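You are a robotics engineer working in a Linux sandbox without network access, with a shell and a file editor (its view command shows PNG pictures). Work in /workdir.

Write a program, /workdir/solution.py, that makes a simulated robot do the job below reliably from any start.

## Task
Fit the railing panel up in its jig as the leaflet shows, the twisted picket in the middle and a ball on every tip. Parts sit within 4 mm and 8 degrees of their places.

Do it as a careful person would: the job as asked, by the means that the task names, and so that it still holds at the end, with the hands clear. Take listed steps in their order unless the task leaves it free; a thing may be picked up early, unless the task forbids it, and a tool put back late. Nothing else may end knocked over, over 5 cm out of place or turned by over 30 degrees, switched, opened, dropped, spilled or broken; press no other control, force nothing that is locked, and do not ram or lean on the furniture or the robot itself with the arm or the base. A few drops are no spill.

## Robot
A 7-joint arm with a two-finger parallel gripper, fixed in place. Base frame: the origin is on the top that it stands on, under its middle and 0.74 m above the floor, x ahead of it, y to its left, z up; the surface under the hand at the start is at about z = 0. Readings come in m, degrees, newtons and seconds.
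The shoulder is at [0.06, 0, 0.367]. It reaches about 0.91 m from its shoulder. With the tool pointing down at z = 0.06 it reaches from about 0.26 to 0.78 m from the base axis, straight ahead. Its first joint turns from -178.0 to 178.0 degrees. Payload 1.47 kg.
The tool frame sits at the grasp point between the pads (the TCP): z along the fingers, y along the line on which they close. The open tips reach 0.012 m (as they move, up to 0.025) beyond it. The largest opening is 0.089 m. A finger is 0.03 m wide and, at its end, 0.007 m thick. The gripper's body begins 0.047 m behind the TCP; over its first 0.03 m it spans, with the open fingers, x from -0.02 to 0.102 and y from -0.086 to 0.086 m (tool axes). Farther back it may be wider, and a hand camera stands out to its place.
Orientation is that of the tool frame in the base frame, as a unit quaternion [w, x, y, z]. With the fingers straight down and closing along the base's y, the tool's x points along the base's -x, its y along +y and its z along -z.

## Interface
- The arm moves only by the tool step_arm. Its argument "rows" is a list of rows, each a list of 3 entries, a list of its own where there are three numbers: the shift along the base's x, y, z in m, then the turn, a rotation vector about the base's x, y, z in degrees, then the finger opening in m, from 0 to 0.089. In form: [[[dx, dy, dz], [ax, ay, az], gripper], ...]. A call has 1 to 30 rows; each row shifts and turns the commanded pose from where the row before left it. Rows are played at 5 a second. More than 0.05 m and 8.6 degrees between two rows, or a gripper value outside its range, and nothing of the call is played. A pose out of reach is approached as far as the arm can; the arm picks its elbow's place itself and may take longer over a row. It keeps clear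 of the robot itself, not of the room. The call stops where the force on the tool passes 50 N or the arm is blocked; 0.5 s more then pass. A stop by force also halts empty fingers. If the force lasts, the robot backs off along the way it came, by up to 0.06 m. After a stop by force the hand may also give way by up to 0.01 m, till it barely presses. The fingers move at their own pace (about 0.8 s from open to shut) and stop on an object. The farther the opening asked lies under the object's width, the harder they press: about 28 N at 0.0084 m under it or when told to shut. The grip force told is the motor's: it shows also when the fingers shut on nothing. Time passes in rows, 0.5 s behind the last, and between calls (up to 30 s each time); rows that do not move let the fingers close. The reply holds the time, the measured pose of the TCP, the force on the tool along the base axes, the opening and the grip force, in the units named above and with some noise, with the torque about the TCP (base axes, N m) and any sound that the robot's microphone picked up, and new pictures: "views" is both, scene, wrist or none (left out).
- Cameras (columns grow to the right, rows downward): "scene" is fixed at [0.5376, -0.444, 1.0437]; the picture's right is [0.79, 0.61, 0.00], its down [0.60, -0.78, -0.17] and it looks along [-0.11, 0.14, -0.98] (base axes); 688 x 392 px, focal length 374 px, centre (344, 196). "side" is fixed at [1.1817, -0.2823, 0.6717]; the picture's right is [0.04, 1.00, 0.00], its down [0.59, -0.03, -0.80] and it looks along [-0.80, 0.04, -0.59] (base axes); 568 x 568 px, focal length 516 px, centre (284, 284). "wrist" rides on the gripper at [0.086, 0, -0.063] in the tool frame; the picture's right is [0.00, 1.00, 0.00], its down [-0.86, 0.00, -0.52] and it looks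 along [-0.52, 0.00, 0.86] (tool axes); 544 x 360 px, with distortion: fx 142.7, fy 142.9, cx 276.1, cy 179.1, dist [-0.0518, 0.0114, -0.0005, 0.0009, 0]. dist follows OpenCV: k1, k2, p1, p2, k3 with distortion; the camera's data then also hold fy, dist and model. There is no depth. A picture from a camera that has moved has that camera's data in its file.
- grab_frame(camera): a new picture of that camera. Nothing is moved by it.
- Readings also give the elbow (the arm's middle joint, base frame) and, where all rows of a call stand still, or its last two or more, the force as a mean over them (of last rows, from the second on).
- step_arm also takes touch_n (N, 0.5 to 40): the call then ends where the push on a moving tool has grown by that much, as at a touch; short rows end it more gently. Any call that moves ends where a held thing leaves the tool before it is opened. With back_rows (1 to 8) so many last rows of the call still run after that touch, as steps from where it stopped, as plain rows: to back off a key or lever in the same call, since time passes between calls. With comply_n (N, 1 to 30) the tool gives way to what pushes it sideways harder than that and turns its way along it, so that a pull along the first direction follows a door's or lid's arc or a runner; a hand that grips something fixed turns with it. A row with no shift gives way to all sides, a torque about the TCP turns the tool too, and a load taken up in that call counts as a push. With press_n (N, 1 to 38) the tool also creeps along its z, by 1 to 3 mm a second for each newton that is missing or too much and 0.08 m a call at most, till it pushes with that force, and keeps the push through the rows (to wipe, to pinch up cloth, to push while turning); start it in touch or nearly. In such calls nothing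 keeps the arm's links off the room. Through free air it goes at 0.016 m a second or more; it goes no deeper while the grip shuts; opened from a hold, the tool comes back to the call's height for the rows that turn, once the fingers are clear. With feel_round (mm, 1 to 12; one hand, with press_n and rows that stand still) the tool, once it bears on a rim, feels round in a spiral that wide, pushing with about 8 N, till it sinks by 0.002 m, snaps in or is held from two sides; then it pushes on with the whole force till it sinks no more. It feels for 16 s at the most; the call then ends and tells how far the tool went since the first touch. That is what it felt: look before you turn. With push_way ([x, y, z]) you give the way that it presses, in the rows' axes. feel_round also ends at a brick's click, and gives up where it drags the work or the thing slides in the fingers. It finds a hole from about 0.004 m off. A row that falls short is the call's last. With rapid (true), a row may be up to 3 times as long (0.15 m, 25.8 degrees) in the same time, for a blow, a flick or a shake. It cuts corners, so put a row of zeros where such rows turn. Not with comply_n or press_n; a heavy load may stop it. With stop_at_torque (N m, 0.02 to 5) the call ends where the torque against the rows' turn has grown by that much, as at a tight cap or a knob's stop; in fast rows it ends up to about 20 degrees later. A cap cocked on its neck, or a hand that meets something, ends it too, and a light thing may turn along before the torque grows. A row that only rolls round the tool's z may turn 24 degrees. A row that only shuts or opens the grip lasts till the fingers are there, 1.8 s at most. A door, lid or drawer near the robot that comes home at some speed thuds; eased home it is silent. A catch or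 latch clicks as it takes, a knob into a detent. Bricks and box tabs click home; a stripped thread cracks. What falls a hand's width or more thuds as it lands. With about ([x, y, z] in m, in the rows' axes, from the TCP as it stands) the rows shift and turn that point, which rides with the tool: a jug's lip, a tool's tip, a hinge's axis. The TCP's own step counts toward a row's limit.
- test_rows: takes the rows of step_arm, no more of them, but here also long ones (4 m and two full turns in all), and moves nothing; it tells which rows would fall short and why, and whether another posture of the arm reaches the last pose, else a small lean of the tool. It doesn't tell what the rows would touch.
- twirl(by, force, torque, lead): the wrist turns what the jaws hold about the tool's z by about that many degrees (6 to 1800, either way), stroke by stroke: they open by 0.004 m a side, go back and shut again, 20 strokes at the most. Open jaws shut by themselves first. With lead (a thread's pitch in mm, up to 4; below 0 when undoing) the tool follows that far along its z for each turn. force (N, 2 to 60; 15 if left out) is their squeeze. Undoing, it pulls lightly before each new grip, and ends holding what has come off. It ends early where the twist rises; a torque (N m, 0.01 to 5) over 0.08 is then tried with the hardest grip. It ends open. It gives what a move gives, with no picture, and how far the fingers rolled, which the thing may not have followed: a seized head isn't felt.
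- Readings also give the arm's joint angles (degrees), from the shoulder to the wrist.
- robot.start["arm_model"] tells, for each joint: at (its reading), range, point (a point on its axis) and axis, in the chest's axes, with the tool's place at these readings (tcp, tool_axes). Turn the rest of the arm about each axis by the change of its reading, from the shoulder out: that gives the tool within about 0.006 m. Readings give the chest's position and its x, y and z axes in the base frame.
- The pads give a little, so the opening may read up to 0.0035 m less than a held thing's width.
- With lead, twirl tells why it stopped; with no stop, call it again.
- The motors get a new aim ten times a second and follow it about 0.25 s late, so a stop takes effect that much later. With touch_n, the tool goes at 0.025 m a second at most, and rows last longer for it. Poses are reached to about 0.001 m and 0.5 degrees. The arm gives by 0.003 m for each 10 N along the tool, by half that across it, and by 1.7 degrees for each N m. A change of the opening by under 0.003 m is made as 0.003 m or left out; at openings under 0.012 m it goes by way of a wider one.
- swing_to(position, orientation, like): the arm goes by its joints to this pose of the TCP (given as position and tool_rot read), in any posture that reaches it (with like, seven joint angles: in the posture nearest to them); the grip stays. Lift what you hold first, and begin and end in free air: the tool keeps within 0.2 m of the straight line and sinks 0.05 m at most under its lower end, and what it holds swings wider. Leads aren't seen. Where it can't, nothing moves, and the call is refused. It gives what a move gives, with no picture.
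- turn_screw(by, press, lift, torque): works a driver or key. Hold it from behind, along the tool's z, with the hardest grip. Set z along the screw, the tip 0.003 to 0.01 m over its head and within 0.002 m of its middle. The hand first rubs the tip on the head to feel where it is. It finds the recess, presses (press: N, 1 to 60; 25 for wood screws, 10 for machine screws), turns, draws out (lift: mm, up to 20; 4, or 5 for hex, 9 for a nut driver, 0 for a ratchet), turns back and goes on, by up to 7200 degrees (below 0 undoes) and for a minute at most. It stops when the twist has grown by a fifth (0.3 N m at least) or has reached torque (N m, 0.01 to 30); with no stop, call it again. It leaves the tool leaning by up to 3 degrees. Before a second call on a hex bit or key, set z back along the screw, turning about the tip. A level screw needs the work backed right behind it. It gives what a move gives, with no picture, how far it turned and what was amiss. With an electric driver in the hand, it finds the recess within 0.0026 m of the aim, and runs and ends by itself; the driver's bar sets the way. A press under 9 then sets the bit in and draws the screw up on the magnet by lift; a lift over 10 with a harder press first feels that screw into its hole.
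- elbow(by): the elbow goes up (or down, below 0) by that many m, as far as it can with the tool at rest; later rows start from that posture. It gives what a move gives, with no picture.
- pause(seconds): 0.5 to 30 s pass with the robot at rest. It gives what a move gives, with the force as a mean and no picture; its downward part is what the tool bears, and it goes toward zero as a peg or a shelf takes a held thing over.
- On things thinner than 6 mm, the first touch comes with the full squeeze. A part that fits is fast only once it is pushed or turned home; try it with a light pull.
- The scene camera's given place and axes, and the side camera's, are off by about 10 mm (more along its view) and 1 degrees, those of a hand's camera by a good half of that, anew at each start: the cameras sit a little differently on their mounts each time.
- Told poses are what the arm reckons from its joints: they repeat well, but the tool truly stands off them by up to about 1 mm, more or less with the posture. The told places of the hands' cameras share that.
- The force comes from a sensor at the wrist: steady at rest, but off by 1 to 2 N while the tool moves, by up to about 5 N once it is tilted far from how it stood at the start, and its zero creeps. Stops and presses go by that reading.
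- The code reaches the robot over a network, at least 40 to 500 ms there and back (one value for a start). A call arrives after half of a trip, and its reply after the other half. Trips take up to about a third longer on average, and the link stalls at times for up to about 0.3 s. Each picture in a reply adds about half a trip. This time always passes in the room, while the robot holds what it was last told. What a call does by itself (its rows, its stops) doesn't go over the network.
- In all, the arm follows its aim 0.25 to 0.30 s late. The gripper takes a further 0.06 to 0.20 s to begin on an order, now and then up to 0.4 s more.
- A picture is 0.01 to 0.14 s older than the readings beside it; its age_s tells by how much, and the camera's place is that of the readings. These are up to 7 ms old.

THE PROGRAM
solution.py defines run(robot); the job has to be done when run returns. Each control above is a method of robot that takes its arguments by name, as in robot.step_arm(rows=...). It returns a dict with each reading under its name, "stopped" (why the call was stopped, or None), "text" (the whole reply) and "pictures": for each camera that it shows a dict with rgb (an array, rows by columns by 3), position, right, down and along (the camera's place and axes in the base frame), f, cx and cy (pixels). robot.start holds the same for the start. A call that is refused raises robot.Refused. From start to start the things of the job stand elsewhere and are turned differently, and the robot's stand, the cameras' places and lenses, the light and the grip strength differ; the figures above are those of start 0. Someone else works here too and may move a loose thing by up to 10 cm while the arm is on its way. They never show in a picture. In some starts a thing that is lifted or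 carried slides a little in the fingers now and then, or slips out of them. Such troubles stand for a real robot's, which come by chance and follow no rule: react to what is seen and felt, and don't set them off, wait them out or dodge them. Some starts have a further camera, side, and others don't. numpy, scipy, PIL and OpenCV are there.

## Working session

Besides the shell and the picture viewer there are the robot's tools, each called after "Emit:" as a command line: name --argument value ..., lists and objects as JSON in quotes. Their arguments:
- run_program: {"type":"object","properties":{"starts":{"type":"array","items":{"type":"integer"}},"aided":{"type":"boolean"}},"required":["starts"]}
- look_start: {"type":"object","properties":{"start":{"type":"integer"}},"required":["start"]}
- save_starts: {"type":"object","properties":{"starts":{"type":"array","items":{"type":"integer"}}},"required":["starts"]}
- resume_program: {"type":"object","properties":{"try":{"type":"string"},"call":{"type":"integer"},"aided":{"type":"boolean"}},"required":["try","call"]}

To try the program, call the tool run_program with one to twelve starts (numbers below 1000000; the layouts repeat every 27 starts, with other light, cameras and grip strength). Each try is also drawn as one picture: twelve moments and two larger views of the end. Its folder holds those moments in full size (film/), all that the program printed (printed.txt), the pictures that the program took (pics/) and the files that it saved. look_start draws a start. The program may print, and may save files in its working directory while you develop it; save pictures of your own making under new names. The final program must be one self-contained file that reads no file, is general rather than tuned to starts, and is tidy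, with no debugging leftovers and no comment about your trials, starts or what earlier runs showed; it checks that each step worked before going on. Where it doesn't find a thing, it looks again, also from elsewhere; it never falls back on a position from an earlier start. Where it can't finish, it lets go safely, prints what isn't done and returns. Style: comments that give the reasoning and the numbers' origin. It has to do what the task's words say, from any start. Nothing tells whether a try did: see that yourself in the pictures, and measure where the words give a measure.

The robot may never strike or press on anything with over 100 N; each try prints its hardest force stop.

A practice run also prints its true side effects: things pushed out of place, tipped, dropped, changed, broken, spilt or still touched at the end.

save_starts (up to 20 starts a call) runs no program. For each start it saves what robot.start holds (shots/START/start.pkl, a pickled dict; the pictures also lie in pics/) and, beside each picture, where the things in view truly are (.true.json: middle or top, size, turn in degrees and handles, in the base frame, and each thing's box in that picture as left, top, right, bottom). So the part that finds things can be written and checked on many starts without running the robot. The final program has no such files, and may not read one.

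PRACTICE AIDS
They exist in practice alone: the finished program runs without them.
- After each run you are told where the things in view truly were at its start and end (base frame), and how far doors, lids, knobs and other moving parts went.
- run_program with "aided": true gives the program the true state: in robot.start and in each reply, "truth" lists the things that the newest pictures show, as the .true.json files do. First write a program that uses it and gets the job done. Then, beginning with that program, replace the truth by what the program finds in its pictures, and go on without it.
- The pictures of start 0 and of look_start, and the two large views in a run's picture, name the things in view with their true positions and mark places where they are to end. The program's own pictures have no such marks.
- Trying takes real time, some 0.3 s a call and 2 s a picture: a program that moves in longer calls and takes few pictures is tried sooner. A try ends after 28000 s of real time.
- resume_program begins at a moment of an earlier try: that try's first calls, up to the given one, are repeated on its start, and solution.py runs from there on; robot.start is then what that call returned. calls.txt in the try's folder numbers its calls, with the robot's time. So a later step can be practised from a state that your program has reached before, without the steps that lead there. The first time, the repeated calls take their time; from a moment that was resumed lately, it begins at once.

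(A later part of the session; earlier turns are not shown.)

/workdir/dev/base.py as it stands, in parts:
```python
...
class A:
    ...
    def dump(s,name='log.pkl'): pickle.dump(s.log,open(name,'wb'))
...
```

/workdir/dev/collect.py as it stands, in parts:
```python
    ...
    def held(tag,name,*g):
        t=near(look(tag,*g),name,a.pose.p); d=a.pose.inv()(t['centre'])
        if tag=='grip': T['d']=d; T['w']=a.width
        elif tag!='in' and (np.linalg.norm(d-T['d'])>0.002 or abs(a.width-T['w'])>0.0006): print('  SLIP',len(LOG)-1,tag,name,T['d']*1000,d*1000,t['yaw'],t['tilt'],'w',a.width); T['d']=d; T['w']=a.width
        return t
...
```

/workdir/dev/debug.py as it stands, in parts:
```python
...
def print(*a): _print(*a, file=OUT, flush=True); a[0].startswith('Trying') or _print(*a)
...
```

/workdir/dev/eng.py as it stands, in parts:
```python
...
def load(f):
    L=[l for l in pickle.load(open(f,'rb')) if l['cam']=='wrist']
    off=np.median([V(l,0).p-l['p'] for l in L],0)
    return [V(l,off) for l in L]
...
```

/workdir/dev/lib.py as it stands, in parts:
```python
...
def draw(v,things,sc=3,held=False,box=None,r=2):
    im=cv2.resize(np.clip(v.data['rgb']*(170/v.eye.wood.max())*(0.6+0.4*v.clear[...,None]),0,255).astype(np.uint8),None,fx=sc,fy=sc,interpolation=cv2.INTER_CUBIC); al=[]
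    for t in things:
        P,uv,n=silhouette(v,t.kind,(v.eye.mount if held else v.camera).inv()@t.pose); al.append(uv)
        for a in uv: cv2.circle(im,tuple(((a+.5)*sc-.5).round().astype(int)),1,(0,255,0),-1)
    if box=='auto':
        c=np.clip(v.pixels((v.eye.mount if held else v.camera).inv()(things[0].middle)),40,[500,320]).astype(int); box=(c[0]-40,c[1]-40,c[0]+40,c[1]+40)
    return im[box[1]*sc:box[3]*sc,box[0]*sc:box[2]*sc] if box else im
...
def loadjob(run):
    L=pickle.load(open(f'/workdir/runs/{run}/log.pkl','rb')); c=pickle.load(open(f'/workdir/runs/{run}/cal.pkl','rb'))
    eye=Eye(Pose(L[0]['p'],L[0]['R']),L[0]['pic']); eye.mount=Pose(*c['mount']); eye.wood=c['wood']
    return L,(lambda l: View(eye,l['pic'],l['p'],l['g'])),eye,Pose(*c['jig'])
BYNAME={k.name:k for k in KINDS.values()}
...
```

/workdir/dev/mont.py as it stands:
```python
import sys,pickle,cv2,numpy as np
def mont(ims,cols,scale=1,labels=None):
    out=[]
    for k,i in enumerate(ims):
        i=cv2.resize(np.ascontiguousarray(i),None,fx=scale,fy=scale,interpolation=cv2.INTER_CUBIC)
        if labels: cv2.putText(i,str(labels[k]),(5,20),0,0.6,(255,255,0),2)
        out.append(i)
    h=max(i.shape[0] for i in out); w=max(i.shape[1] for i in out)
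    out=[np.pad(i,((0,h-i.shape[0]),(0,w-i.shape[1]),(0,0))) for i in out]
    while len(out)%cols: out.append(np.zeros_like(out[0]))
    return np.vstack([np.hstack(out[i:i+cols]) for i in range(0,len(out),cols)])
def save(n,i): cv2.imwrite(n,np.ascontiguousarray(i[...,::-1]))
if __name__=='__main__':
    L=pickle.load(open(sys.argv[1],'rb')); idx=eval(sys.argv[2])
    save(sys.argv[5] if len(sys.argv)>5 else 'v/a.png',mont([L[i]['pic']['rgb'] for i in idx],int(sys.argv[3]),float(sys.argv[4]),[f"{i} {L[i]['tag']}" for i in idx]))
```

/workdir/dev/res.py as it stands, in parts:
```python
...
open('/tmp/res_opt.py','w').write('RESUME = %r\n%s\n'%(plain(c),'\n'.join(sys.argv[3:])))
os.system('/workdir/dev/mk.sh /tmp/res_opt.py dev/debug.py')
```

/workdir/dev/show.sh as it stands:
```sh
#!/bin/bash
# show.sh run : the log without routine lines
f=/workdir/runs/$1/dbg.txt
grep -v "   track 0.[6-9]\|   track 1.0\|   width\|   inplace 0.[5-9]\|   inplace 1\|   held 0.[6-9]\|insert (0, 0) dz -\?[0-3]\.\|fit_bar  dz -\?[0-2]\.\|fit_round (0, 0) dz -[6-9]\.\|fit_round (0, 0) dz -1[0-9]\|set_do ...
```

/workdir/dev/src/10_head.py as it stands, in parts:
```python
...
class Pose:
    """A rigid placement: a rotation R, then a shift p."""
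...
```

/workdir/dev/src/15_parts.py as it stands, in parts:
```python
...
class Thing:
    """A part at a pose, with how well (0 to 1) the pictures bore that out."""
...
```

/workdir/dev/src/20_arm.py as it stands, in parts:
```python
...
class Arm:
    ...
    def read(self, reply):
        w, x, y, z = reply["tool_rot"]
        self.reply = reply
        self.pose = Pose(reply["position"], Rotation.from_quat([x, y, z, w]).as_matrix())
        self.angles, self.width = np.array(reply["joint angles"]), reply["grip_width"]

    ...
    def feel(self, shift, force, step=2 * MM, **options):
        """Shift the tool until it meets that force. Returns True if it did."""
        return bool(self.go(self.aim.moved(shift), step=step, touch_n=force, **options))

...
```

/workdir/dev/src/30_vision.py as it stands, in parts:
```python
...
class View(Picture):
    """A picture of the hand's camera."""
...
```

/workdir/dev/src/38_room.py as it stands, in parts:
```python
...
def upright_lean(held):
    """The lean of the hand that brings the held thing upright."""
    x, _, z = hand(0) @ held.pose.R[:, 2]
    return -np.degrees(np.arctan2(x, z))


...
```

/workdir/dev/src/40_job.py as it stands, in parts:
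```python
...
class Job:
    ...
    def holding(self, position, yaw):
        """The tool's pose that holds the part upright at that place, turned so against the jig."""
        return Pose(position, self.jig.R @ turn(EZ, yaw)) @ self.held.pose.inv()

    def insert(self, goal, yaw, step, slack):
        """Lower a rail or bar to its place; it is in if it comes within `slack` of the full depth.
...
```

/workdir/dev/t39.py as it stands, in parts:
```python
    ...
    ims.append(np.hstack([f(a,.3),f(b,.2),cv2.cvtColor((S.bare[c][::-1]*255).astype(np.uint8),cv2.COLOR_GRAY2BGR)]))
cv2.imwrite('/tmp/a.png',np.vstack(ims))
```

```bash
cd /workdir; sed -n 291,540p dev/src/40_job.py; cat dev/debug.py
```

```text
            self.held = seen

    def release(self):
        arm = self.arm
        arm.jaws(arm.width + 0.014)
        self.held = None
        arm.rise(arm.aim.p[2] + 0.06, step=0.015)

    def is_handy(self, thing, room):
        """Whether a thing can be taken, in that room, in a way that gets it nearer to being fitted."""
        fallen = not thing.upright and thing.kind not in RAILS
        options = [option for option in (slanted_grips if fallen else grips)(thing) if option[0] < 20]
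        return self.rank(thing, options, room)[0][0] < 20

    def set_down(self, avoid=None):
        """Leave the held thing on the nearest bare spot from which it will be handy, well off `avoid`."""
        arm, survey, kind, grip = self.arm, self.survey, self.held.kind, self.held.pose
        now, later = self.room(), self.room(steps=STEPS if kind in FITTINGS else None)
        # The bars travel in lanes on both sides of the jig.
        spots = [spot for spot in survey.grid[::10, ::10][now.across[0][::10, ::10] > 0.03]
                 if kind not in FITTINGS or max(np.abs(self.jig.inv()(spot)[:2]) - [0.23, 0.095]) > 0]
        spots = [spot for spot in spots if not avoid or avoid.distance(spot) > 0.12]
        # The arm works best up to 0.62 m from its base.
        here = arm.aim(self.held.middle) * [1, 1, 0]
        here *= min(1, 0.62 / np.linalg.norm(here))
        spots.sort(key=lambda spot: np.linalg.norm(spot - here))
        axes = [self.jig.R @ turn(EZ, yaw) @ setting_axes(self.held) for yaw in range(0, 360, 30)]
        axes.sort(key=lambda R: np.linalg.norm(rotvec(R @ arm.aim.R.T)))
        for spot, R in product(spots[:250], axes):
            thing = resting(kind, spot, R @ grip.R)
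            pose, thing = thing.pose @ grip.inv(), tumbled(thing)
            if (now.clearance(thing.points * [1, 1, 0]).min() > (0.025 if kind in FITTINGS else 0.012)
                    and now.ease_along([[pose.moved(z * EZ) for z in (0.04, 0, 0.06)]], arm.width + 0.014) >= 1
                    and self.is_handy(thing, later)):
                break
        else:
            raise Mishap(f"there is no room to set the {kind.name} down")
        self.cruise(pose.moved(0.04 * EZ))
        arm.travel(pose.moved(0.012 * EZ))
        arm.feel(-0.02 * EZ, 3)
        self.check_hold()
        if arm.pose.p[2] > pose.p[2] + 0.009:
            raise Mishap(f"something is in the way of the {kind.name}")
        self.release()
        self.laid = thing
        self.loose.append(thing)

    def recover(self):
        """After a mishap: put back what is still held, and back away with open jaws."""
        arm = self.arm
        if self.held and arm.holds:
            arm.go(arm.aim.moved(0.03 * EZ), step=0.01)
            path = [pose @ self.held.pose.inv() for pose in self.way_back]
            self.cruise(path[0])
            arm.follow(path[1:-1])
            arm.go(path[-1], step=0.004, pace=4, touch_n=6)
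        if arm.holds:
            arm.jaws(arm.width + 0.014)
        self.held = None
        arm.go(arm.aim.moved(-0.05 * arm.aim.R[:, 2]), step=0.015)

    # ---- Fitting ---------------------------------------------------------------------------

    def holding(self, position, yaw):
        """The tool's pose that holds the part upright at that place, turned so against the jig."""
        return Pose(position, self.jig.R @ turn(EZ, yaw)) @ self.held.pose.inv()

    def insert(self, goal, yaw, step, slack):
        """Lower a rail or bar to its place; it is in if it comes within `slack` of the full depth.

        It starts 28 mm up, for 20 mm of engagement and room for what it may have sunk in the jaws.
        """
        arm, home = self.arm, self.holding(goal, yaw)
        for peck in PECKS:
            above = home.moved(self.jig.R @ [*(step * np.array(peck)), 0.028])
            arm.settle(above)
            arm.feel(-0.036 * EZ, 8)
            self.check_hold()
            if arm.pose.p[2] < home.p[2] + slack:
                return True
            arm.travel(arm.aim.at(above.p[2]), step=0.01)
        return False

    def fit_rail(self, goal, _):
        # A rail fits either way round: it keeps the way that is nearer.
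        yaw = 180 * round(heading(self.jig.R.T @ self.arm.aim.R @ self.held.axis) / 180)
        self.cruise(self.holding(goal + 0.04 * EZ, yaw))
        self.measure()
        # The jig leaves the tube about 1 mm of play; the tips' tapers leave the flat rail more.
        return self.insert(goal, yaw, *((1.2 * MM, 0.006) if self.held.kind is TUBE else (1.5 * MM, 0.009)))

    def fit_bar(self, goal, attempt):
        # A bar that was reared has the camera down beside it, and the wrist far out to that side.
        arm, yaws = self.arm, (0, 90, 270, 180)
        paths = [[self.holding(goal + z * EZ, yaw) for z in (0.07, 0)] for yaw in yaws]
        yaw = yaws[np.argmax(np.minimum(self.room().ease_along(paths, arm.width + 0.014), 1))]
        # Its foot shows well only against bare wood: look at it in a lane beside the jig.
        side = {90: 1, 270: -1}.get(yaw, np.sign(self.jig.inv()(arm.aim.p)[1]) * (-1) ** attempt)
        self.cruise(self.holding(goal + self.jig.R @ [0, 0.06 * side, 0.07], yaw))
        self.measure()
        # It may have sunk by up to the 45 mm that the pads overlap it: feel that on the tube, beside the hole.
        beside = self.jig.R @ [-0.014 if self.jig.inv()(goal)[0] > 0.01 else 0.014, 0, TUBE_TOP - JIG_TOP]
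        on_tube = self.holding(goal + beside, yaw)
        arm.travel(on_tube.moved(0.05 * EZ))
        touched = arm.feel(-0.06 * EZ, 3, step=2.5 * MM)
        self.check_hold()
        if not touched:
            raise Mishap("the tube rail is not under the bar")
        sunk = arm.pose.p[2] - on_tube.p[2]
        arm.travel(arm.aim.moved(0.012 * EZ), step=0.01)
        if sunk > 0.005:  # Then the picture was read wrongly, too.
            self.held.pose = self.held.pose @ Pose(-sunk * EZ)
            return False
        return self.insert(goal, yaw, 2.5 * MM, 0.009)

    def fit_round(self, goal, _):
        """Put a shoe or ball on a tip. Its hole is square: turn it under a light push until it drops."""
        arm, tip = self.arm, Pose(goal).at(TIP).p
        self.cruise(self.holding(tip + 0.065 * EZ, 30))
        self.measure()
        on_tip = self.holding(tip, 30)
        for peck in PECKS[:5]:
            above = on_tip.moved(self.jig.R @ [*(2 * MM * np.array(peck)), 0.006])
            arm.settle(above)
            arm.feel(-0.018 * EZ, 2)
            # Askew, it sinks 2 to 3 mm on the taper; in line, a ball sinks 12 mm and a shoe on and on.
            for _ in range(3):
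                left = 110 - rotvec(arm.pose.R @ on_tip.R.T)[2]
                if left < 10:
                    break
                if arm.pose.p[2] > on_tip.p[2] - 0.006 and any(
                        arm.twist(self.held.pose.p, left / 2) for _ in range(2)):
                    arm.twist(self.held.pose.p, -4)
                # A shoe is led down as far as the hand can follow; it slides the rest.
                arm.feel((on_tip.p[2] - 0.05 - arm.aim.p[2]) * EZ, 7)
                self.check_hold()
                if arm.pose.p[2] < on_tip.p[2] - 0.008:
                    return True
            arm.travel(arm.aim.at(above.p[2] + 0.004), step=0.01)
        return False

    def fit(self):
        """Fit the held part at the first open step of its kind, measuring it anew after each failure."""
        kind = self.held.kind
        step = next((step for step in self.open_steps if step[0] is kind), None)
        if not step:
            raise Mishap(f"no {kind.name} is wanted")
        self.under_way = step
        how = self.fit_rail if kind in RAILS else self.fit_bar if kind in BARS else self.fit_round
        if not any(how(self.in_panel(*step).pose.p, attempt) for attempt in range(4)):
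            raise Mishap(f"the {kind.name} does not go in")
        self.fitted.add(step)
        self.release()
        self.confirm(step)

    def confirm(self, step):
        self.under_way = step
        self.inspect(step)
        if step not in self.fitted:
            raise Mishap(f"the {step[0].name} is not in its place")
        self.under_way = None

    def clear_round(self, thing):
        """Move away the nearest part that hems a thing in. Returns False if there is none to move."""
        for other in sorted(self.loose, key=lambda other: thing.distance(other.middle)):
            if other is not thing and other.kind in FITTINGS and thing.distance(other.middle) < 0.1:
                cost, pose = self.choose_grip(other)
                if cost < 100:
                    self.fetch(other, pose)
                    self.set_down(avoid=thing)
                    return True
        return False

    def advance(self):
        """Handle one part. Returns False if the part that is due cannot be found."""
        kind, awkward = self.open_steps[0][0], []
        if len(self.fitted) == 1:
            # Once the bars stand, the arm cannot reach low over them: fetch far fittings nearer now.
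            awkward = [thing for thing in self.loose if thing.kind in FITTINGS
                       and not (thing.upright and self.is_handy(thing, self.room(thing, STEPS)))]
        thing = min(awkward, key=lambda thing: np.hypot(*thing.middle[:2])) if awkward else self.find(kind)
        if not thing:
            return False
        cost, pose = self.choose_grip(thing)
        if cost + 40 * self.failures_on(thing) > 110 and not (thing.kind in BARS and thing.on_end):
            if thing.kind not in FITTINGS and self.rake(thing) or self.clear_round(thing):
                return True
        if not pose:
            self.failures.append((thing, Pose()))
            self.loose.remove(thing)
            raise Mishap(f"the {thing.kind.name} is out of reach")
        self.fetch(thing, pose)
        if awkward or not can_fit(self.held):
            self.set_down()
        else:
            self.fit()
        return True

    def take_stock(self):
        """After a mishap. A part that fell over its place may have gone in, or be perched there."""
        self.recover()
        self.laid = self.under_way and self.inspect(self.under_way)
        if self.under_way in self.fitted:
            self.under_way = None
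        self.look_round()
        if self.laid:
            self.loose.append(self.laid)

    def build(self):
        self.find_jig()
        self.look_round()
        troubled = False
        # The panel takes 14 parts; the rest of the rounds are for moving parts and for mishaps.
        for _ in range(60):
            try:
                if troubled:
                    self.take_stock()
                troubled = False
                if not self.open_steps:
                    # The balls only sit on their tips: see that none has been brushed off since.
                    for step in STEPS[-5:]:
                        self.confirm(step)
                    return
                if not self.advance():
                    return
            except Mishap as mishap:
                print("Trying again:", mishap)
                troubled = troubled or not isinstance(mishap, Misjudged)

    def withdraw(self):
        """Put back what is held, if that can be done, and take the hand clear."""
        for move in (self.recover, lambda: self.arm.rise(0.36)):
            try:
                move()
            except (Mishap, self.robot.Refused) as trouble:
                print("While withdrawing:", trouble)


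def run(robot):
    job = Job(robot)
    try:
        job.build()
    except (Mishap, robot.Refused) as trouble:
        print("Stopped:", trouble)
    job.withdraw()
    if job.open_steps:
        print("Not fitted:", ", ".join(kind.name for kind, _ in job.open_steps))
    else:
        print("The panel is fitted up.")


# ---- development only ----
import pickle, sys, time
np.set_printoptions(suppress=True, linewidth=170, precision=1)
JOINTS = open('joints.txt', 'w'); LOG = []; CALLS = [0]; OUT = open('dbg.txt', 'w'); DROP = globals().get('DROP', 0); RESUME = globals().get('RESUME')
_KINDS = {'tube': TUBE, 'flat': FLAT, 'post': POST, 'plain': PLAIN, 'twisted': TWISTED, 'shoe': SHOE, 'large': LARGE, 'small': SMALL}
_print = print
def print(*a): _print(*a, file=OUT, flush=True); a[0].startswith('Trying') or _print(*a)
def _things(r):
    t = r.get('truth'); return (t['things'] if isinstance(t, dict) else t) or []
def _true(r, kind, p):
    ts = [t for t in _things(r) if any(k in t['name'] and alike(K) is alike(kind) for k, K in _KINDS.items())]
    return min(ts, key=lambda t: np.linalg.norm(np.array(t['centre']) - p)) if ts else None
def _centre(t):
    return t.pose([0, 0, {SHOE: .0115, LARGE: .026, SMALL: .0205}.get(t.kind, 0)])
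def _err(r, t):
    tr = _true(r, t.kind, _centre(t))
    return '' if not tr else 'err%s tilt %s' % ((_centre(t) - tr['centre']) * 1000, tr['tilt'])
def _p(*a): _print('[c%d v%d]' % (CALLS[0], len(LOG) - 1), *a, file=OUT, flush=True)
def _d(t): return '%s%s%s %.2f' % (t.kind.name[:5], str(np.round(t.middle * 1000).astype(int)).replace('  ', ' '), '' if t.upright else '(z%.2f h%.0f)' % (t.pose.R[2, 2], heading(t.axis)), t.score)
def _pose(p): return '%s y%.0f l%.0f' % (np.round(p.p * 1000).astype(int), (heading(p.R[:, 1]) - 90) % 360, np.degrees(np.arcsin(p.R[2, 0]))) if p else None
def _pack(t): return t and (t.kind.name, t.pose.p, t.pose.R)
class _Robot:
    def __init__(s, r): s.r = r; s.start = r.start; s.Refused = r.Refused
    def __getattr__(s, n):
        def f(**k):
            CALLS[0] += 1; r = getattr(s.r, n)(**k)
            if n == 'test_rows':
                return r
            _print(CALLS[0], n, '%.1f' % r['time'], np.round(np.array(r['position']) * 1000).astype(int), np.round(r['joint angles']).astype(int), np.round(np.array(r['joint angles']) - k['like']).astype(int) if 'like' in k else '', 'g%.1f' % (r['grip_width'] * 1000), file=JOINTS, flush=True)
            for l in r['text'].split('\n'):
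                if (':' not in l or 'heard' in l or 'sound' in l) and l.strip(): _p('TEXT', n, l[:200])
            if r['stopped'] and 'touch_n' not in k and 'stop_at_torque' not in k: _p('STOP', n, r['stopped'][:100])
            return r
        return f
_iip = is_in_place
def is_in_place(view, thing, others):
    lean = 0.7 * (thing.kind in BARS); seen = refine([view], thing, [1.5, 1.5, 1, lean, lean, 0], (3, 2, 1.5), others=others); ok = _iip(view, thing, others)
    _p('   inplace' if ok else '   NOT IN PLACE', '%.2f' % seen.score, thing.kind.name, (seen.middle - thing.middle) * 1000); return ok
_Job = Job
class Job(_Job):
    def __init__(s, robot):
        if RESUME:
            robot.start.update({k: v for k, v in RESUME['start'].items() if k not in robot.start})
            robot.start['pictures'] = robot.step_arm(rows=[[[0, 0, 0], [0, 0, 0], min(robot.start['grip_width'], .089)]], views='wrist')['pictures']
        super().__init__(_Robot(robot)); global JOB; JOB = s
        s.rng = np.random.default_rng(int(robot.start['pictures']['wrist']['rgb'].sum()) + int(DROP * 1000)); s.dropped = set()
    def view(s):
        r = s.arm.reply; f = sys._getframe(1)
        while f.f_code.co_name in ('look', '<listcomp>', 'look_from'): f = f.f_back
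        LOG.append(dict(tag=f.f_code.co_name, pic=r['pictures']['wrist'], p=s.arm.pose.p, R=s.arm.pose.R, g=s.arm.width, truth=_things(r), q=r['joint angles'], elbow=r['elbow'], call=CALLS[0],
                        held=_pack(s.held), fitted=[(k.name, h) for k, h in s.fitted], loose=[_pack(t) for t in s.loose]))
        s.last = r
        return super().view()
    def find_jig(s):
        if RESUME:
            R = RESUME; s.jig = Pose(*R['jig']); s.eye.mount = Pose(*R['mount']); s.eye.wood = np.array(R['wood'], np.float32); s.first_clutter = np.zeros((400, 510))
            s.fitted = {st for st in STEPS if [st[0].name, st[1]] in R['fitted']}; s.arm.first_pose = Pose(*R['first'])
            s.arm.go(s.arm.aim.moved(-0.05 * s.arm.aim.R[:, 2]), step=0.015); return
        super().find_jig(); _p('jig', s.jig.p * 1000, '%.2f' % heading(s.jig.R[:, 0]), 'mount', (s.eye.mount.p - s.eye.told.p) * 1000)
    def look_round(s, *a):
        t0 = time.process_time(); old = list(s.loose); super().look_round(*a)
        _p('ROUND %.0fs' % (time.process_time() - t0), 'kept %d of %d;' % (sum(t in s.loose for t in old), len(old)), 'missing %d;' % (len(s.open_steps) - len(s.loose)), '; '.join(_d(t) for t in s.loose if t not in old))
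        seen = {}
        for l in LOG[-8:]: seen.update({(t['name'], tuple(t['centre'])): t for t in l['truth']})
        for t in seen.values():
            if any(k in t['name'] for k in _KINDS) and min([np.linalg.norm(_centre(x) - t['centre']) for x in s.loose + s.panel(s.fitted)]) > .006: _p('   UNSEEN', t['name'], t['centre'], t['yaw'], t['tilt'])
    def choose_grip(s, t):
        c, p = super().choose_grip(t); _p('FETCH t=%.0f' % s.arm.reply['time'], _d(t), 'cost %.0f' % c, _pose(p)); return c, p
    def approach(s, t, p):
        if sys._getframe(1).f_code.co_name == 'rake': _p('RAKE', _pose(p))
        return super().approach(t, p)
    def track(s, view, thing, pose, whole=True):
        seen = fit_closely(view, thing, [other for other in s.loose if other.distance(thing.middle) < 0.1]); LOG[-1]['thing'] = _pack(thing)
        _p('   track %.2f' % seen.score, 'holes %.2f roll %.0f' % (holes_match([view], seen), np.degrees(np.arcsin(seen.pose.R[2, 1]))) if thing.kind in RAILS else '', 'd', (seen.middle - thing.middle) * 1000, _err(s.last, seen))
        return super().track(view, thing, pose, whole)
    def identify(s, t, k):
        _p('   width %.1f' % (s.arm.width * 1000)); return super().identify(t, k)
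    def look(s, *g):
        s.lv = super().look(*g); return s.lv
    def measure(s):
        h0 = s.held; g0 = h0.pose; super().measure(); view = s.lv; g = s.held.pose; sup = s.held.score if s.held is not h0 else 0
        _p('   held %.2f' % sup, 'd', (g.p - g0.p) * 1000, rotvec(g.R @ g0.R.T), _err(s.last, Thing(s.held.kind, view.tool @ g)))
    def cruise(s, goal):
        if s.held and sys._getframe(1).f_code.co_name.startswith('fit') and s.held.kind not in s.dropped and s.rng.random() < DROP:
            s.dropped.add(s.held.kind); a, b, q = s.room().route(goal, s.held); s.arm.travel(a); q = s.arm.angles + s.rng.random() * (q - s.arm.angles)
            s.arm.swing(Pose(*[x[0] for x in s.arm.chain(q[None])[2:]]), q); s.arm.jaws(s.arm.width + .012); _p('DROP', s.held.kind.name, _pose(s.arm.pose)); raise Mishap('test drop')
        super().cruise(goal)
    def set_down(s, avoid=None):
        t0 = time.process_time(); super().set_down(avoid); _p('LAID %.0fs' % (time.process_time() - t0), _d(s.laid))
    def check_hold(s):
        who = sys._getframe(1)
        if who.f_code.co_name in ('insert', 'fit_round', 'set_down', 'fit_bar'):
            l = who.f_locals; ref = l.get('home') or l.get('on_tip') or l.get('on_tube') or l.get('pose')
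            _p('   %s' % who.f_code.co_name, l.get('peck', ''), 'dz %.1f' % ((s.arm.pose.p[2] - ref.p[2]) * 1000), _pose(s.arm.pose))
        super().check_hold()
_run = run
def run(robot):
    try: _run(robot)
    finally:
        _p('END t=%.0f cpu=%.0f' % (JOB.arm.reply['time'], time.process_time()))
        pickle.dump(LOG, open('log.pkl', 'wb')); a = JOB.arm
        if JOB.jig: pickle.dump(dict(jig=(JOB.jig.p, JOB.jig.R), mount=(JOB.eye.mount.p, JOB.eye.mount.R), wood=JOB.eye.wood, first=(a.first_pose.p, a.first_pose.R),
                                     start={k: robot.start[k] for k in ('arm_model', 'chest position')}), open('cal.pkl', 'wb'))
```

```bash
cd /workdir; python3 - <<'E'
import sys
sys.path.insert(0,'/workdir/dev'); from ed import *
sub(J,'''        on_tip = self.holding(tip, 30)
''','''        on_tip = self.holding(tip, 30)
        # A shoe is led down until the hand's body, 47 mm behind the TCP, is 3 mm over the tips; it slides the rest.
        lowest = TIP + 0.003 - min((on_tip.R @ [x, 0, -0.047])[2] for x in (-0.02, 0.102))
''')
sub(J,'''                # A shoe is led down as far as the hand can follow; it slides the rest.
                arm.feel((on_tip.p[2] - 0.05 - arm.aim.p[2]) * EZ, 7)
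''','''                arm.feel((lowest - arm.aim.p[2]) * EZ, 7)
''')
E
ls runs | tail -22; dev/show.sh 031_start29 | uniq | head -70
```

```text
026_start0
027_start0
027_start3
028_start0
028_start3
029_start0
029_start10
029_start23
029_start3
030_start0
030_start10
030_start23
030_start3
031_start29
031_start36
031_start41
031_start51
032_start36
033_start36
034_start36
035_start36
036_start36
[c14 v5] jig [ 429.9 -263.9 -0.2] 0.38 mount [-0.6 -1.2 -1.6]
[c73 v21] LAID 0s small[ 530 -164 29] 1.00
[c89 v24] LAID 0s shoe[ 550 -364 12] 1.00
[c147 v37] TEXT step_arm heard: thud
[c147 v37] DROP plain picket [ 208 -186 244] y0 l35
Trying again: test drop
[c152 v38] NOT IN PLACE 0.15 plain picket [ 0.1 -2.3 -0.2]
[c155 v39] NOT IN PLACE 0.18 plain picket [0.6 1.1 0. ]
[c159 v40] NOT IN PLACE 0.13 plain picket [ 0.8 0.1 -0. ]
[c177 v48] ROUND 9s kept 10 of 10; missing 0; plain[ 181 -187 32](z-0.01 h7) 0.81
[c177 v48] FETCH t=420 plain[ 181 -187 32](z-0.01 h7) 0.81 cost 55 [ 216 -183 55] y187 l-20
[c193 v51] LAID 3s plain[ 290 -364 6](z0.00 h-150) 1.00
Trying again: the fingers met something beside the plain picket
[c204 v54] NOT IN PLACE 0.16 plain picket [ 0.2 -2.2 -0.2]
[c207 v55] NOT IN PLACE 0.18 plain picket [ 1.1 0.8 -0. ]
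[c211 v56] NOT IN PLACE 0.12 plain picket [0.6 0.2 0. ]
[c230 v64] ROUND 8s kept 10 of 10; missing 0; plain[ 290 -365 6](z0.00 h31) 0.86
[c254 v69] inplace 0.42 plain picket [0.9 0.1 0.4]
[c294 v77] LAID 0s plain[ 310 -364 6](z0.00 h-150) 1.00
Trying again: no plain picket is wanted
[c348 v88] ROUND 7s kept 8 of 8; missing 0; plain[ 308 -366 6](z0.00 h31) 0.88
[c364 v91] LAID 0s plain[ 310 -364 6](z0.00 h30) 1.00
Trying again: no plain picket is wanted
[c417 v102] ROUND 7s kept 8 of 8; missing 0; plain[ 308 -364 6](z0.00 h31) 0.78
[c432 v105] LAID 0s plain[ 310 -364 6](z0.00 h-150) 1.00
Trying again: no plain picket is wanted
[c486 v116] ROUND 8s kept 8 of 8; missing 0; plain[ 312 -363 6](z0.00 h31) 0.90
[c504 v119] LAID 0s plain[ 310 -364 6](z0.00 h30) 1.00
Trying again: no plain picket is wanted
[c559 v130] ROUND 7s kept 8 of 8; missing 0; plain[ 309 -366 6](z0.00 h30) 0.86
[c574 v133] LAID 0s plain[ 310 -364 6](z0.00 h30) 1.00
Trying again: no plain picket is wanted
[c629 v144] ROUND 7s kept 8 of 8; missing 0; plain[ 308 -364 6](z0.00 h31) 0.78
[c644 v147] LAID 0s plain[ 310 -364 6](z0.00 h30) 1.00
Trying again: no plain picket is wanted
[c698 v158] ROUND 7s kept 8 of 8; missing 0; plain[ 310 -364 6](z0.00 h31) 0.90
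[c713 v161] LAID 0s plain[ 310 -364 6](z0.00 h30) 1.00
Trying again: no plain picket is wanted
[c767 v172] ROUND 7s kept 8 of 8; missing 0; plain[ 311 -364 6](z0.00 h30) 0.83
[c785 v175] LAID 0s plain[ 310 -364 6](z0.00 h30) 1.00
Trying again: no plain picket is wanted
[c841 v186] ROUND 8s kept 8 of 8; missing 0; plain[ 308 -365 9](z0.03 h30) 0.88
[c855 v189] set_down dz 3.2 [ 310 -364 29] y210 l-1
[c857 v189] LAID 0s plain[ 310 -364 6](z0.00 h30) 1.00
Trying again: no plain picket is wanted
[c911 v200] ROUND 7s kept 8 of 8; missing 0; plain[ 309 -366 6](z0.00 h31) 0.90
[c926 v203] LAID 0s plain[ 310 -364 6](z-0.00 h30) 1.00
Trying again: no plain picket is wanted
[c981 v214] ROUND 7s kept 8 of 8; missing 0; plain[ 309 -365 6](z0.00 h31) 0.83
[c996 v217] LAID 0s plain[ 310 -364 6](z-0.00 h-150) 1.00
Trying again: no plain picket is wanted
[c1049 v228] ROUND 8s kept 8 of 8; missing 0; twist[ 309 -364 8](z0.00 h31) 0.77
[c1056 v231] track 0.37 d [-0.2 -0.3 0. ] err[ 0.1 -0.3 1.5] tilt 90
[c1064 v231] LAID 0s plain[ 310 -364 6](z0.00 h30) 1.00
Trying again: no plain picket is wanted
[c1118 v242] ROUND 8s kept 8 of 8; missing 0; plain[ 310 -365 6](z0.00 h31) 0.90
[c1136 v245] LAID 0s plain[ 310 -364 6](z-0.00 h-150) 1.00
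Trying again: no plain picket is wanted
[c1190 v256] ROUND 7s kept 8 of 8; missing 0; plain[ 308 -366 6](z0.00 h30) 0.83
[c1206 v259] LAID 0s plain[ 310 -364 6](z0.00 h-150) 1.00
Trying again: no plain picket is wanted
[c1259 v270] ROUND 8s kept 8 of 8; missing 0; plain[ 308 -365 9](z0.02 h31) 0.86
[c1274 v273] set_down dz 3.8 [ 311 -364 30] y210 l-1
[c1276 v273] LAID 0s plain[ 310 -364 6](z0.00 h30) 1.00
Trying again: no plain picket is wanted
[c1330 v284] ROUND 7s kept 8 of 8; missing 0; plain[ 309 -365 6](z0.00 h31) 0.88
[c1345 v287] LAID 0s plain[ 310 -364 6](z0.00 h30) 1.00
Trying again: no plain picket is wanted
[c1399 v298] ROUND 7s kept 8 of 8; missing 0; plain[ 310 -364 6](z0.00 h30) 0.83
[c1414 v301] LAID 0s plain[ 310 -364 6](z0.00 h30) 1.00
```

```bash
cd /workdir; sed -n '/c147 v37/,/c350 /p' runs/031_start29/dbg.txt | cut -c1-170 | head -70
```

```text
[c147 v37] TEXT step_arm heard: thud
[c147 v37] DROP plain picket [ 208 -186  244] y0 l35
Trying again: test drop
[c152 v38]    NOT IN PLACE 0.15 plain picket [ 0.1 -2.3 -0.2]
[c155 v39]    NOT IN PLACE 0.18 plain picket [0.6 1.1 0. ]
[c159 v40]    NOT IN PLACE 0.13 plain picket [ 0.8  0.1 -0. ]
[c177 v48] ROUND 9s kept 10 of 10; missing 0; plain[ 181 -187  32](z-0.01 h7) 0.81
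[c177 v48] FETCH t=420 plain[ 181 -187  32](z-0.01 h7) 0.81 cost 55 [ 216 -183   55] y187 l-20
[c181 v49]    track 0.87  d [ 1.1 -1.6  1.6] err[-0.2  0.8 -0.2] tilt 90
[c182 v50]    track 0.90  d [ 1.2 -0.   1.7] err[1.  0.8 1.5] tilt 90
[c184 v51]    track 0.90  d [ 0.6 -0.   0.2] err[1.6 0.7 1.6] tilt 90
[c185 v51]    width 12.0
[c191 v51]    set_down  dz 1.4 [ 260 -382   30] y30 l-20
[c193 v51] LAID 3s plain[ 290 -364  6](z0.00 h-150) 1.00
[c193 v51] FETCH t=468 plain[ 290 -364  6](z0.00 h-150) 1.00 cost 0 [ 215 -407   28] y210 l55
[c196 v52]    track 0.91  d [-0.2 -0.9  0.4] err[-1.2 -0.   0.7] tilt 90
[c197 v53]    track 0.87  d [0.1 0.2 0. ] err[-1.1  0.2  0.7] tilt 90
Trying again: the fingers met something beside the plain picket
[c204 v54]    NOT IN PLACE 0.16 plain picket [ 0.2 -2.2 -0.2]
[c207 v55]    NOT IN PLACE 0.18 plain picket [ 1.1  0.8 -0. ]
[c211 v56]    NOT IN PLACE 0.12 plain picket [0.6 0.2 0. ]
[c230 v64] ROUND 8s kept 10 of 10; missing 0; plain[ 290 -365  6](z0.00 h31) 0.86
[c230 v64] FETCH t=551 plain[ 170 -223  96] 0.82 cost 62 [ 170 -224  162] y0 l42
[c233 v65]    track 0.92  d [-1.5 -0.2  0.3] err[-1.5  0.6  2. ] tilt 0
[c234 v66]    track 0.89  d [-0.5 -1.   0.3] err[-0.4 -0.2  2. ] tilt 0
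[c236 v67]    track 0.88  d [ 0.5 -1.2  1.1] err[ 0.5 -0.3  2.7] tilt 0
[c237 v67]    width 12.0
[c241 v68]    held 0.70 d [-1.1  0.  -0.9] [ 0.  -0.2 -0. ] err[-2.2  0.3  1. ] tilt 2
[c243 v68]    fit_bar  dz 1.4 [ 378 -264  188] y0 l42
[c249 v68]    insert (0, 0) dz 1.3 [ 364 -264  168] y0 l42
[c254 v69]    inplace 0.42 plain picket [0.9 0.1 0.4]
[c254 v69] FETCH t=611 plain[ 170 -274  96] 0.95 cost 8 [ 170 -274  162] y0 l8
[c257 v70]    track 0.90  d [ 1.2 -0.1 -0.1] err[1.4 0.4 1.7] tilt 0
[c258 v71]    track 0.84  d [ 0.7 -0.3  0.1] err[0.9 0.1 1.9] tilt 0
[c260 v72]    track 0.70  d [-0.4 -0.2 -0.4] err[-0.2  0.2  1.4] tilt 0
[c261 v72]    width 12.0
[c266 v73]    held 0.84 d [ 0.7 -0.1  0.4] [ 0.1 -0.   0. ] err[-0.8  0.   1.5] tilt 0
[c268 v73]    fit_bar  dz 1.1 [ 481 -263  186] y360 l8
[c274 v73]    insert (0, 0) dz 1.1 [ 495 -264  166] y360 l8
[c279 v74]    inplace 0.59 plain picket [ 0.6 -0.9  0.1]
[c279 v74] FETCH t=665 plain[ 290 -365  6](z0.00 h31) 0.86 cost 8 [ 290 -365   26] y211 l0
[c283 v75]    track 0.93  d [0.2 0.8 0. ] err[-0.4  0.9  0. ] tilt 90
[c284 v76]    track 0.82  d [0.9 0.2 0. ] err[0.6 1.1 0. ] tilt 90
[c286 v77]    track 0.69  d [ 0.4 -0.   0. ] err[0.9 1.1 0. ] tilt 90
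[c287 v77]    width 12.0
[c292 v77]    set_down  dz -0.2 [ 310 -364   26] y210 l0
[c294 v77] LAID 0s plain[ 310 -364  6](z0.00 h-150) 1.00
[c294 v77] FETCH t=698 plain[ 310 -364  6](z0.00 h-150) 1.00 cost 0 [ 235 -407   28] y210 l55
[c298 v78]    track 0.88  d [-2.  -1.2  0.4] err[-1.  -0.3  0.7] tilt 90
[c299 v79]    track 0.90  d [ 0.5 -0.2  0. ] err[-0.5 -0.5  0.7] tilt 90
[c301 v80]    track 0.73  d [-0.1 -0.1 -0. ] err[-0.6 -0.6  0.7] tilt 90
[c302 v80]    width 12.0
Trying again: no plain picket is wanted
[c348 v88] ROUND 7s kept 8 of 8; missing 0; plain[ 308 -366  6](z0.00 h31) 0.88
[c348 v88] FETCH t=802 plain[ 308 -366  6](z0.00 h31) 0.88 cost 8 [ 308 -366   26] y211 l0
[c352 v89]    track 0.93  d [0.7 0.8 0. ] err[-0.5  0.1  0. ] tilt 90
[c353 v90]    track 0.83  d [-0.  -0.1  0. ] err[-0.5  0.   0. ] tilt 90
[c356 v91]    track 0.67  d [ 0.1 -0.2  0. ] err[-0.4 -0.2  0. ] tilt 90
[c357 v91]    width 12.0
[c362 v91]    set_down  dz -0.3 [ 310 -364   26] y210 l-0
[c364 v91] LAID 0s plain[ 310 -364  6](z0.00 h30) 1.00
[c364 v91] FETCH t=845 plain[ 310 -364  6](z0.00 h30) 1.00 cost 0 [ 235 -407   28] y210 l55
[c368 v92]    track 0.89  d [-1.4 -0.4  0.8] err[-1.4 -0.5  1.1] tilt 90
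[c369 v93]    track 0.90  d [0.7 0.1 0.3] err[-0.7 -0.4  1.5] tilt 90
[c371 v94]    track 0.82  d [-1.1 -1.   0.9] err[-1.8 -1.4  2.4] tilt 90
[c372 v94]    width 12.0
Trying again: no plain picket is wanted
[c417 v102] ROUND 7s kept 8 of 8; missing 0; plain[ 308 -364  6](z0.00 h31) 0.78
[c417 v102] FETCH t=946 plain[ 308 -364  6](z0.00 h31) 0.78 cost 8 [ 308 -364   26] y211 l0
[c421 v103]    track 0.84  d [-0.3 -0.1  0. ] err[-1.4 -0.5  0. ] tilt 90
```

```bash
cd /workdir; cat dev/lib.py; cat dev/t36.py | head -40; ls runs/*/log.pkl | wc -l; du -sh runs
```

```text
import glob,pickle,sys,time
sys.path.insert(0,'/workdir/dev')
from mont import mont,save
for f in sorted(glob.glob('/workdir/dev/src/*.py')): exec(compile(open(f).read(),f,'exec'))
np.set_printoptions(suppress=True,linewidth=170,precision=1)
KINDS={'tube':TUBE,'flat':FLAT,'post':POST,'plain':PLAIN,'twisted':TWISTED,'shoe':SHOE,'large':LARGE,'small':SMALL}
def truth(l):
    out=[]
    for t in l['truth']:
        for k,K in KINDS.items():
            if k in t['name']:
                c=np.array(t['centre'],float)
                if K in(SHOE,LARGE,SMALL) and t['tilt']<20: c[2]-=t['size'][2]/2
                th=Thing(K,Pose(c,turn(EZ,t['yaw']))); th.t=t; out.append(th)
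    return out
def loadrun(run,cal=True):
    L=pickle.load(open(f'/workdir/runs/{run}/log.pkl','rb')); eye=Eye(Pose(L[0]['p'],L[0]['R']),L[0]['pic'])
    mk=lambda l: View(eye,l['pic'],l['p'],l['g'])
    v=mk(L[0]); jig=blue_plates(v)[0][1]; eye.wood=wood_colour(v,jig); j0=jig
    if cal: jig,s=calibrate([mk(l) for l in L if l['tag'] in('survey','cal')][:11],jig); print(run,'jig',j0.p*1000,jig.p*1000,'%.2f'%heading(jig.R[:,0]),'mount',(eye.mount.p-eye.told.p)*1000,rotvec(eye.mount.R@eye.told.R.T)*10,'sup %.2f'%s)
    return L,mk,eye,jig
def draw(v,things,sc=3,held=False,box=None,r=2):
    im=cv2.resize(np.clip(v.data['rgb']*(170/v.eye.wood.max())*(0.6+0.4*v.clear[...,None]),0,255).astype(np.uint8),None,fx=sc,fy=sc,interpolation=cv2.INTER_CUBIC); al=[]
    for t in things:
        P,uv,n=silhouette(v,t.kind,(v.eye.mount if held else v.camera).inv()@t.pose); al.append(uv)
        for a in uv: cv2.circle(im,tuple(((a+.5)*sc-.5).round().astype(int)),1,(0,255,0),-1)
    if box=='auto':
        c=np.clip(v.pixels((v.eye.mount if held else v.camera).inv()(things[0].middle)),40,[500,320]).astype(int); box=(c[0]-40,c[1]-40,c[0]+40,c[1]+40)
    return im[box[1]*sc:box[3]*sc,box[0]*sc:box[2]*sc] if box else im
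RUNS=['018_start1','018_start9','021_start20','021_start12','021_start5','021_start23']
def loadjob(run):
    L=pickle.load(open(f'/workdir/runs/{run}/log.pkl','rb')); c=pickle.load(open(f'/workdir/runs/{run}/cal.pkl','rb'))
    eye=Eye(Pose(L[0]['p'],L[0]['R']),L[0]['pic']); eye.mount=Pose(*c['mount']); eye.wood=c['wood']
    return L,(lambda l: View(eye,l['pic'],l['p'],l['g'])),eye,Pose(*c['jig'])
BYNAME={k.name:k for k in KINDS.values()}
def tracked(l): n,p,R=l['thing']; return Thing(BYNAME[n],Pose(p,R))
# in-place scores, present and absent
from lib import *
import os
from multiprocessing import Pool
def centre(t): return t.pose([0,0,{SHOE:.0115,LARGE:.026,SMALL:.0205}.get(t.kind,0)])
def one(run):
    L,mk,eye,jig=loadjob(run); st=[]
    ip=lambda k,h: Thing(k,jig@Pose([PITCH*h,0,FITTED_AT[k]]))
    for i,l in enumerate(L):
        if l['tag']!='inspect' or not l['truth']: continue
        q=jig.inv()(l['p']); hole=int(round(q[0]/PITCH)); fitted={(BYNAME[n],h) for n,h in l['fitted']}; v=mk(l)
        for step in STEPS:
            kind=step[0]
            if step[1]!=hole or kind not in FITTINGS or (kind is not SHOE and (FLAT,0) not in fitted) or (kind is SHOE and ((PLAIN,hole) not in fitted or (FLAT,0) in fitted)): continue
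            th=ip(*step); others=[ip(*s) for s in fitted if s[0] in BARS and s[1]!=hole]
            d=min([np.linalg.norm(centre(th)-t.t['centre']) for t in truth(l) if t.kind is kind]+[1])
            seen=refine([v],th,[1.5,1.5,1,0,0,0],(3,2,1.5),others=others)
            st.append((kind.name,d<.003,q[1]<-.03,seen.score,np.linalg.norm(seen.middle-th.middle)*1000,MEASURE(v,th,seen,others),run,i,d))
    return st
def MEASURE(v,th,seen,others):
    if th.kind is SHOE:
        # black on the flange's two ends
        P=th.pose([[[x,y,z] for y in (-.004,0,.004)] for x,z in((-.0115,.01),(.0115,.01),(-.023,0),(.023,0))])
        b=sample(v.contrast[...,0],v.project(P)).mean(1); return b[:2].sum()/b[2:].sum()
    return fill([v],seen)
if __name__=='__main__':
    cv2.setNumThreads(1); R=[s for x in Pool(2).map(one,[r for r in sorted(os.listdir('/workdir/runs')) if r>=sys.argv[1] and os.path.exists(f'/workdir/runs/{r}/cal.pkl')],1) for s in x]
    pickle.dump(R,open('/tmp/ip.pkl','wb'))
    for k in sorted({r[:3] for r in R}):
        a=np.array([r[3:6] for r in R if r[:3]==k]); print(k[0],'present' if k[1] else 'absent','second' if k[2] else 'first',len(a),'score',np.percentile(a[:,0],[0,10,90,100])*100,'d',np.percentile(a[:,1],[0,50,100]),'m',np.percentile(a[:,2],[0,10,90,100])*100)
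41
4.5G	runs
```

```bash
cd /workdir/dev; export OMP_NUM_THREADS=1; cat > t40.py <<'E'
# strips of held pickets
from lib import *
import os
D=[]
for run in sorted(os.listdir('/workdir/runs')):
    if run<'022' or not os.path.exists(f'/workdir/runs/{run}/cal.pkl'): continue
    L,mk,eye,jig=loadjob(run)
    for i,l in enumerate(L):
        if l['tag']=='measure' and l.get('held') and 'picket' in l['held'][0] and l['truth']:
            v=mk(l); h=Thing(BYNAME[l['held'][0]],Pose(*l['held'][1:])); w=v.tool@h.pose
            ts=[t for t in l['truth'] if 'picket' in t['name']]
            if not ts: continue
            t=min(ts,key=lambda t:np.linalg.norm(w.p-t['centre']))
            if np.linalg.norm(w.p-t['centre'])>.05: continue
            D.append(dict(run=run,i=i,l={k:l[k] for k in('pic','p','g','held')},mount=(eye.mount.p,eye.mount.R),told=(eye.told.p,eye.told.R),wood=eye.wood,tw='twist' in t['name']))
pickle.dump(D,open('/tmp/held.pkl','wb')); print(len(D),sum(d['tw'] for d in D))
E
python3 t40.py; cat > t41.py <<'E'
from lib import *
D=pickle.load(open('/tmp/held.pkl','rb'))
def mkv(d):
    eye=Eye.__new__(Eye); eye.mount=Pose(*d['mount']); eye.told=Pose(*d['told']); eye.wood=d['wood']; l=d['l']
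    return View(eye,l['pic'],l['p'],l['g']),Thing(BYNAME[l['held'][0]],Pose(*l['held'][1:]))
if __name__=='__main__':
    ims=[]
    for d in [d for d in D if d['tw']][:12]+[d for d in D if not d['tw']][::2][:12]:
        v,h=mkv(d); im=draw(v,[],sc=2,box=(236,130,316,310)); cv2.putText(im,'%s l%.0f %.0f'%('T' if d['tw'] else 'P',upright_lean(h),d['l']['g']*1000),(2,14),0,.5,(255,255,0)); ims.append(im)
    save(np.vstack([np.hstack(ims[i:i+8]) for i in (0,8,16)]),'/tmp/a.png') if 0 else cv2.imwrite('/tmp/a.png',np.vstack([np.hstack(ims[i:i+8]) for i in (0,8,16)])[...,::-1])
E
python3 t41.py
```

```text
35 13Traceback (most recent call last):
  File "/workdir/dev/t41.py", line 10, in <module>
    save(np.vstack([np.hstack(ims[i:i+8]) for i in (0,8,16)]),'/tmp/a.png') if 0 else cv2.imwrite('/tmp/a.png',np.vstack([np.hstack(ims[i:i+8]) for i in (0,8,16)])[...,::-1])
                                                                                                               ~~~~~~~~~^^^^^^^^^^^^^^^^^^^^^^^^^^^^^^^^^^^^^^^^^^^
    return _nx.concatenate(arrs, 0, dtype=dtype, casting=casting)
           ~~~~~~~~~~~~~~~^^^^^^^^^^^^^^^^^^^^^^^^^^^^^^^^^^^^^^^
ValueError: all the input array dimensions except for the concatenation axis must match exactly, but along dimension 1, the array at index 0 has size 1280 and the array at index 2 has size 1120
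```

View /tmp/a.png

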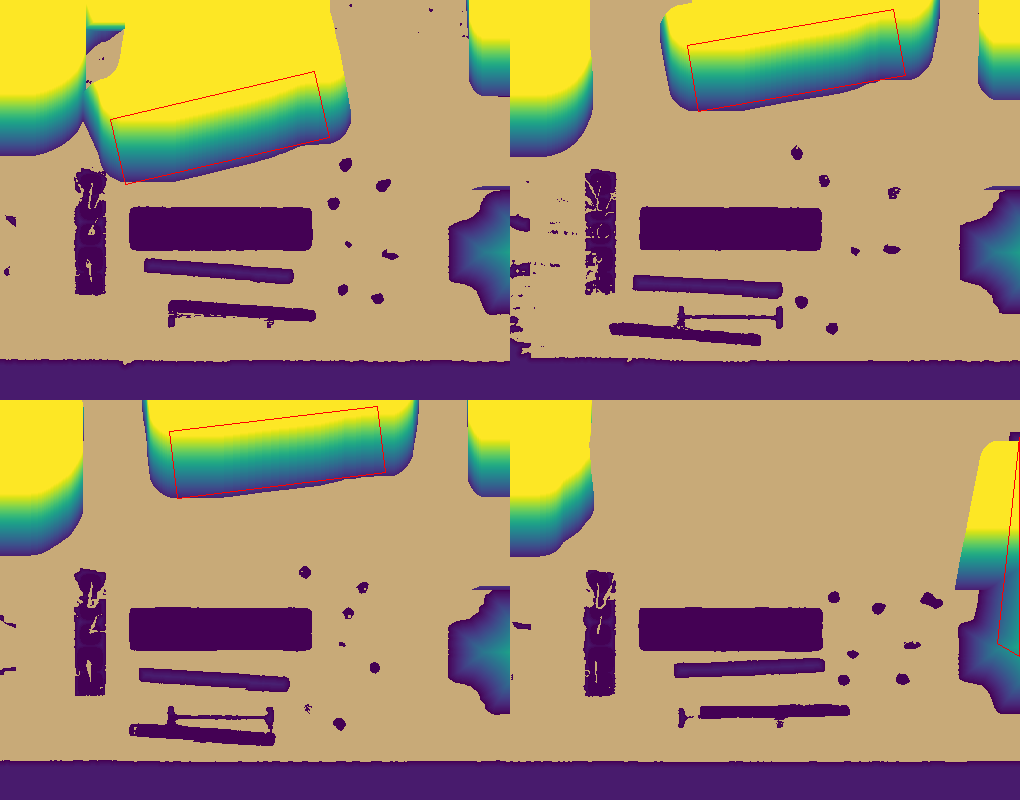

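```bash
cd /workdir/dev; export OMP_NUM_THREADS=1; python3 - <<'E'
s=open('t41.py').read()
s=s[:s.index("    save(np.vstack")]+"    ims+=[0*ims[0]]*(24-len(ims)); cv2.imwrite('/tmp/a.png',np.vstack([np.hstack(ims[i:i+8]) for i in (0,8,16)])[...,::-1])\n"
open('t41.py','w').write(s)
E
python3 t41.py
```

```text
(no output)
```

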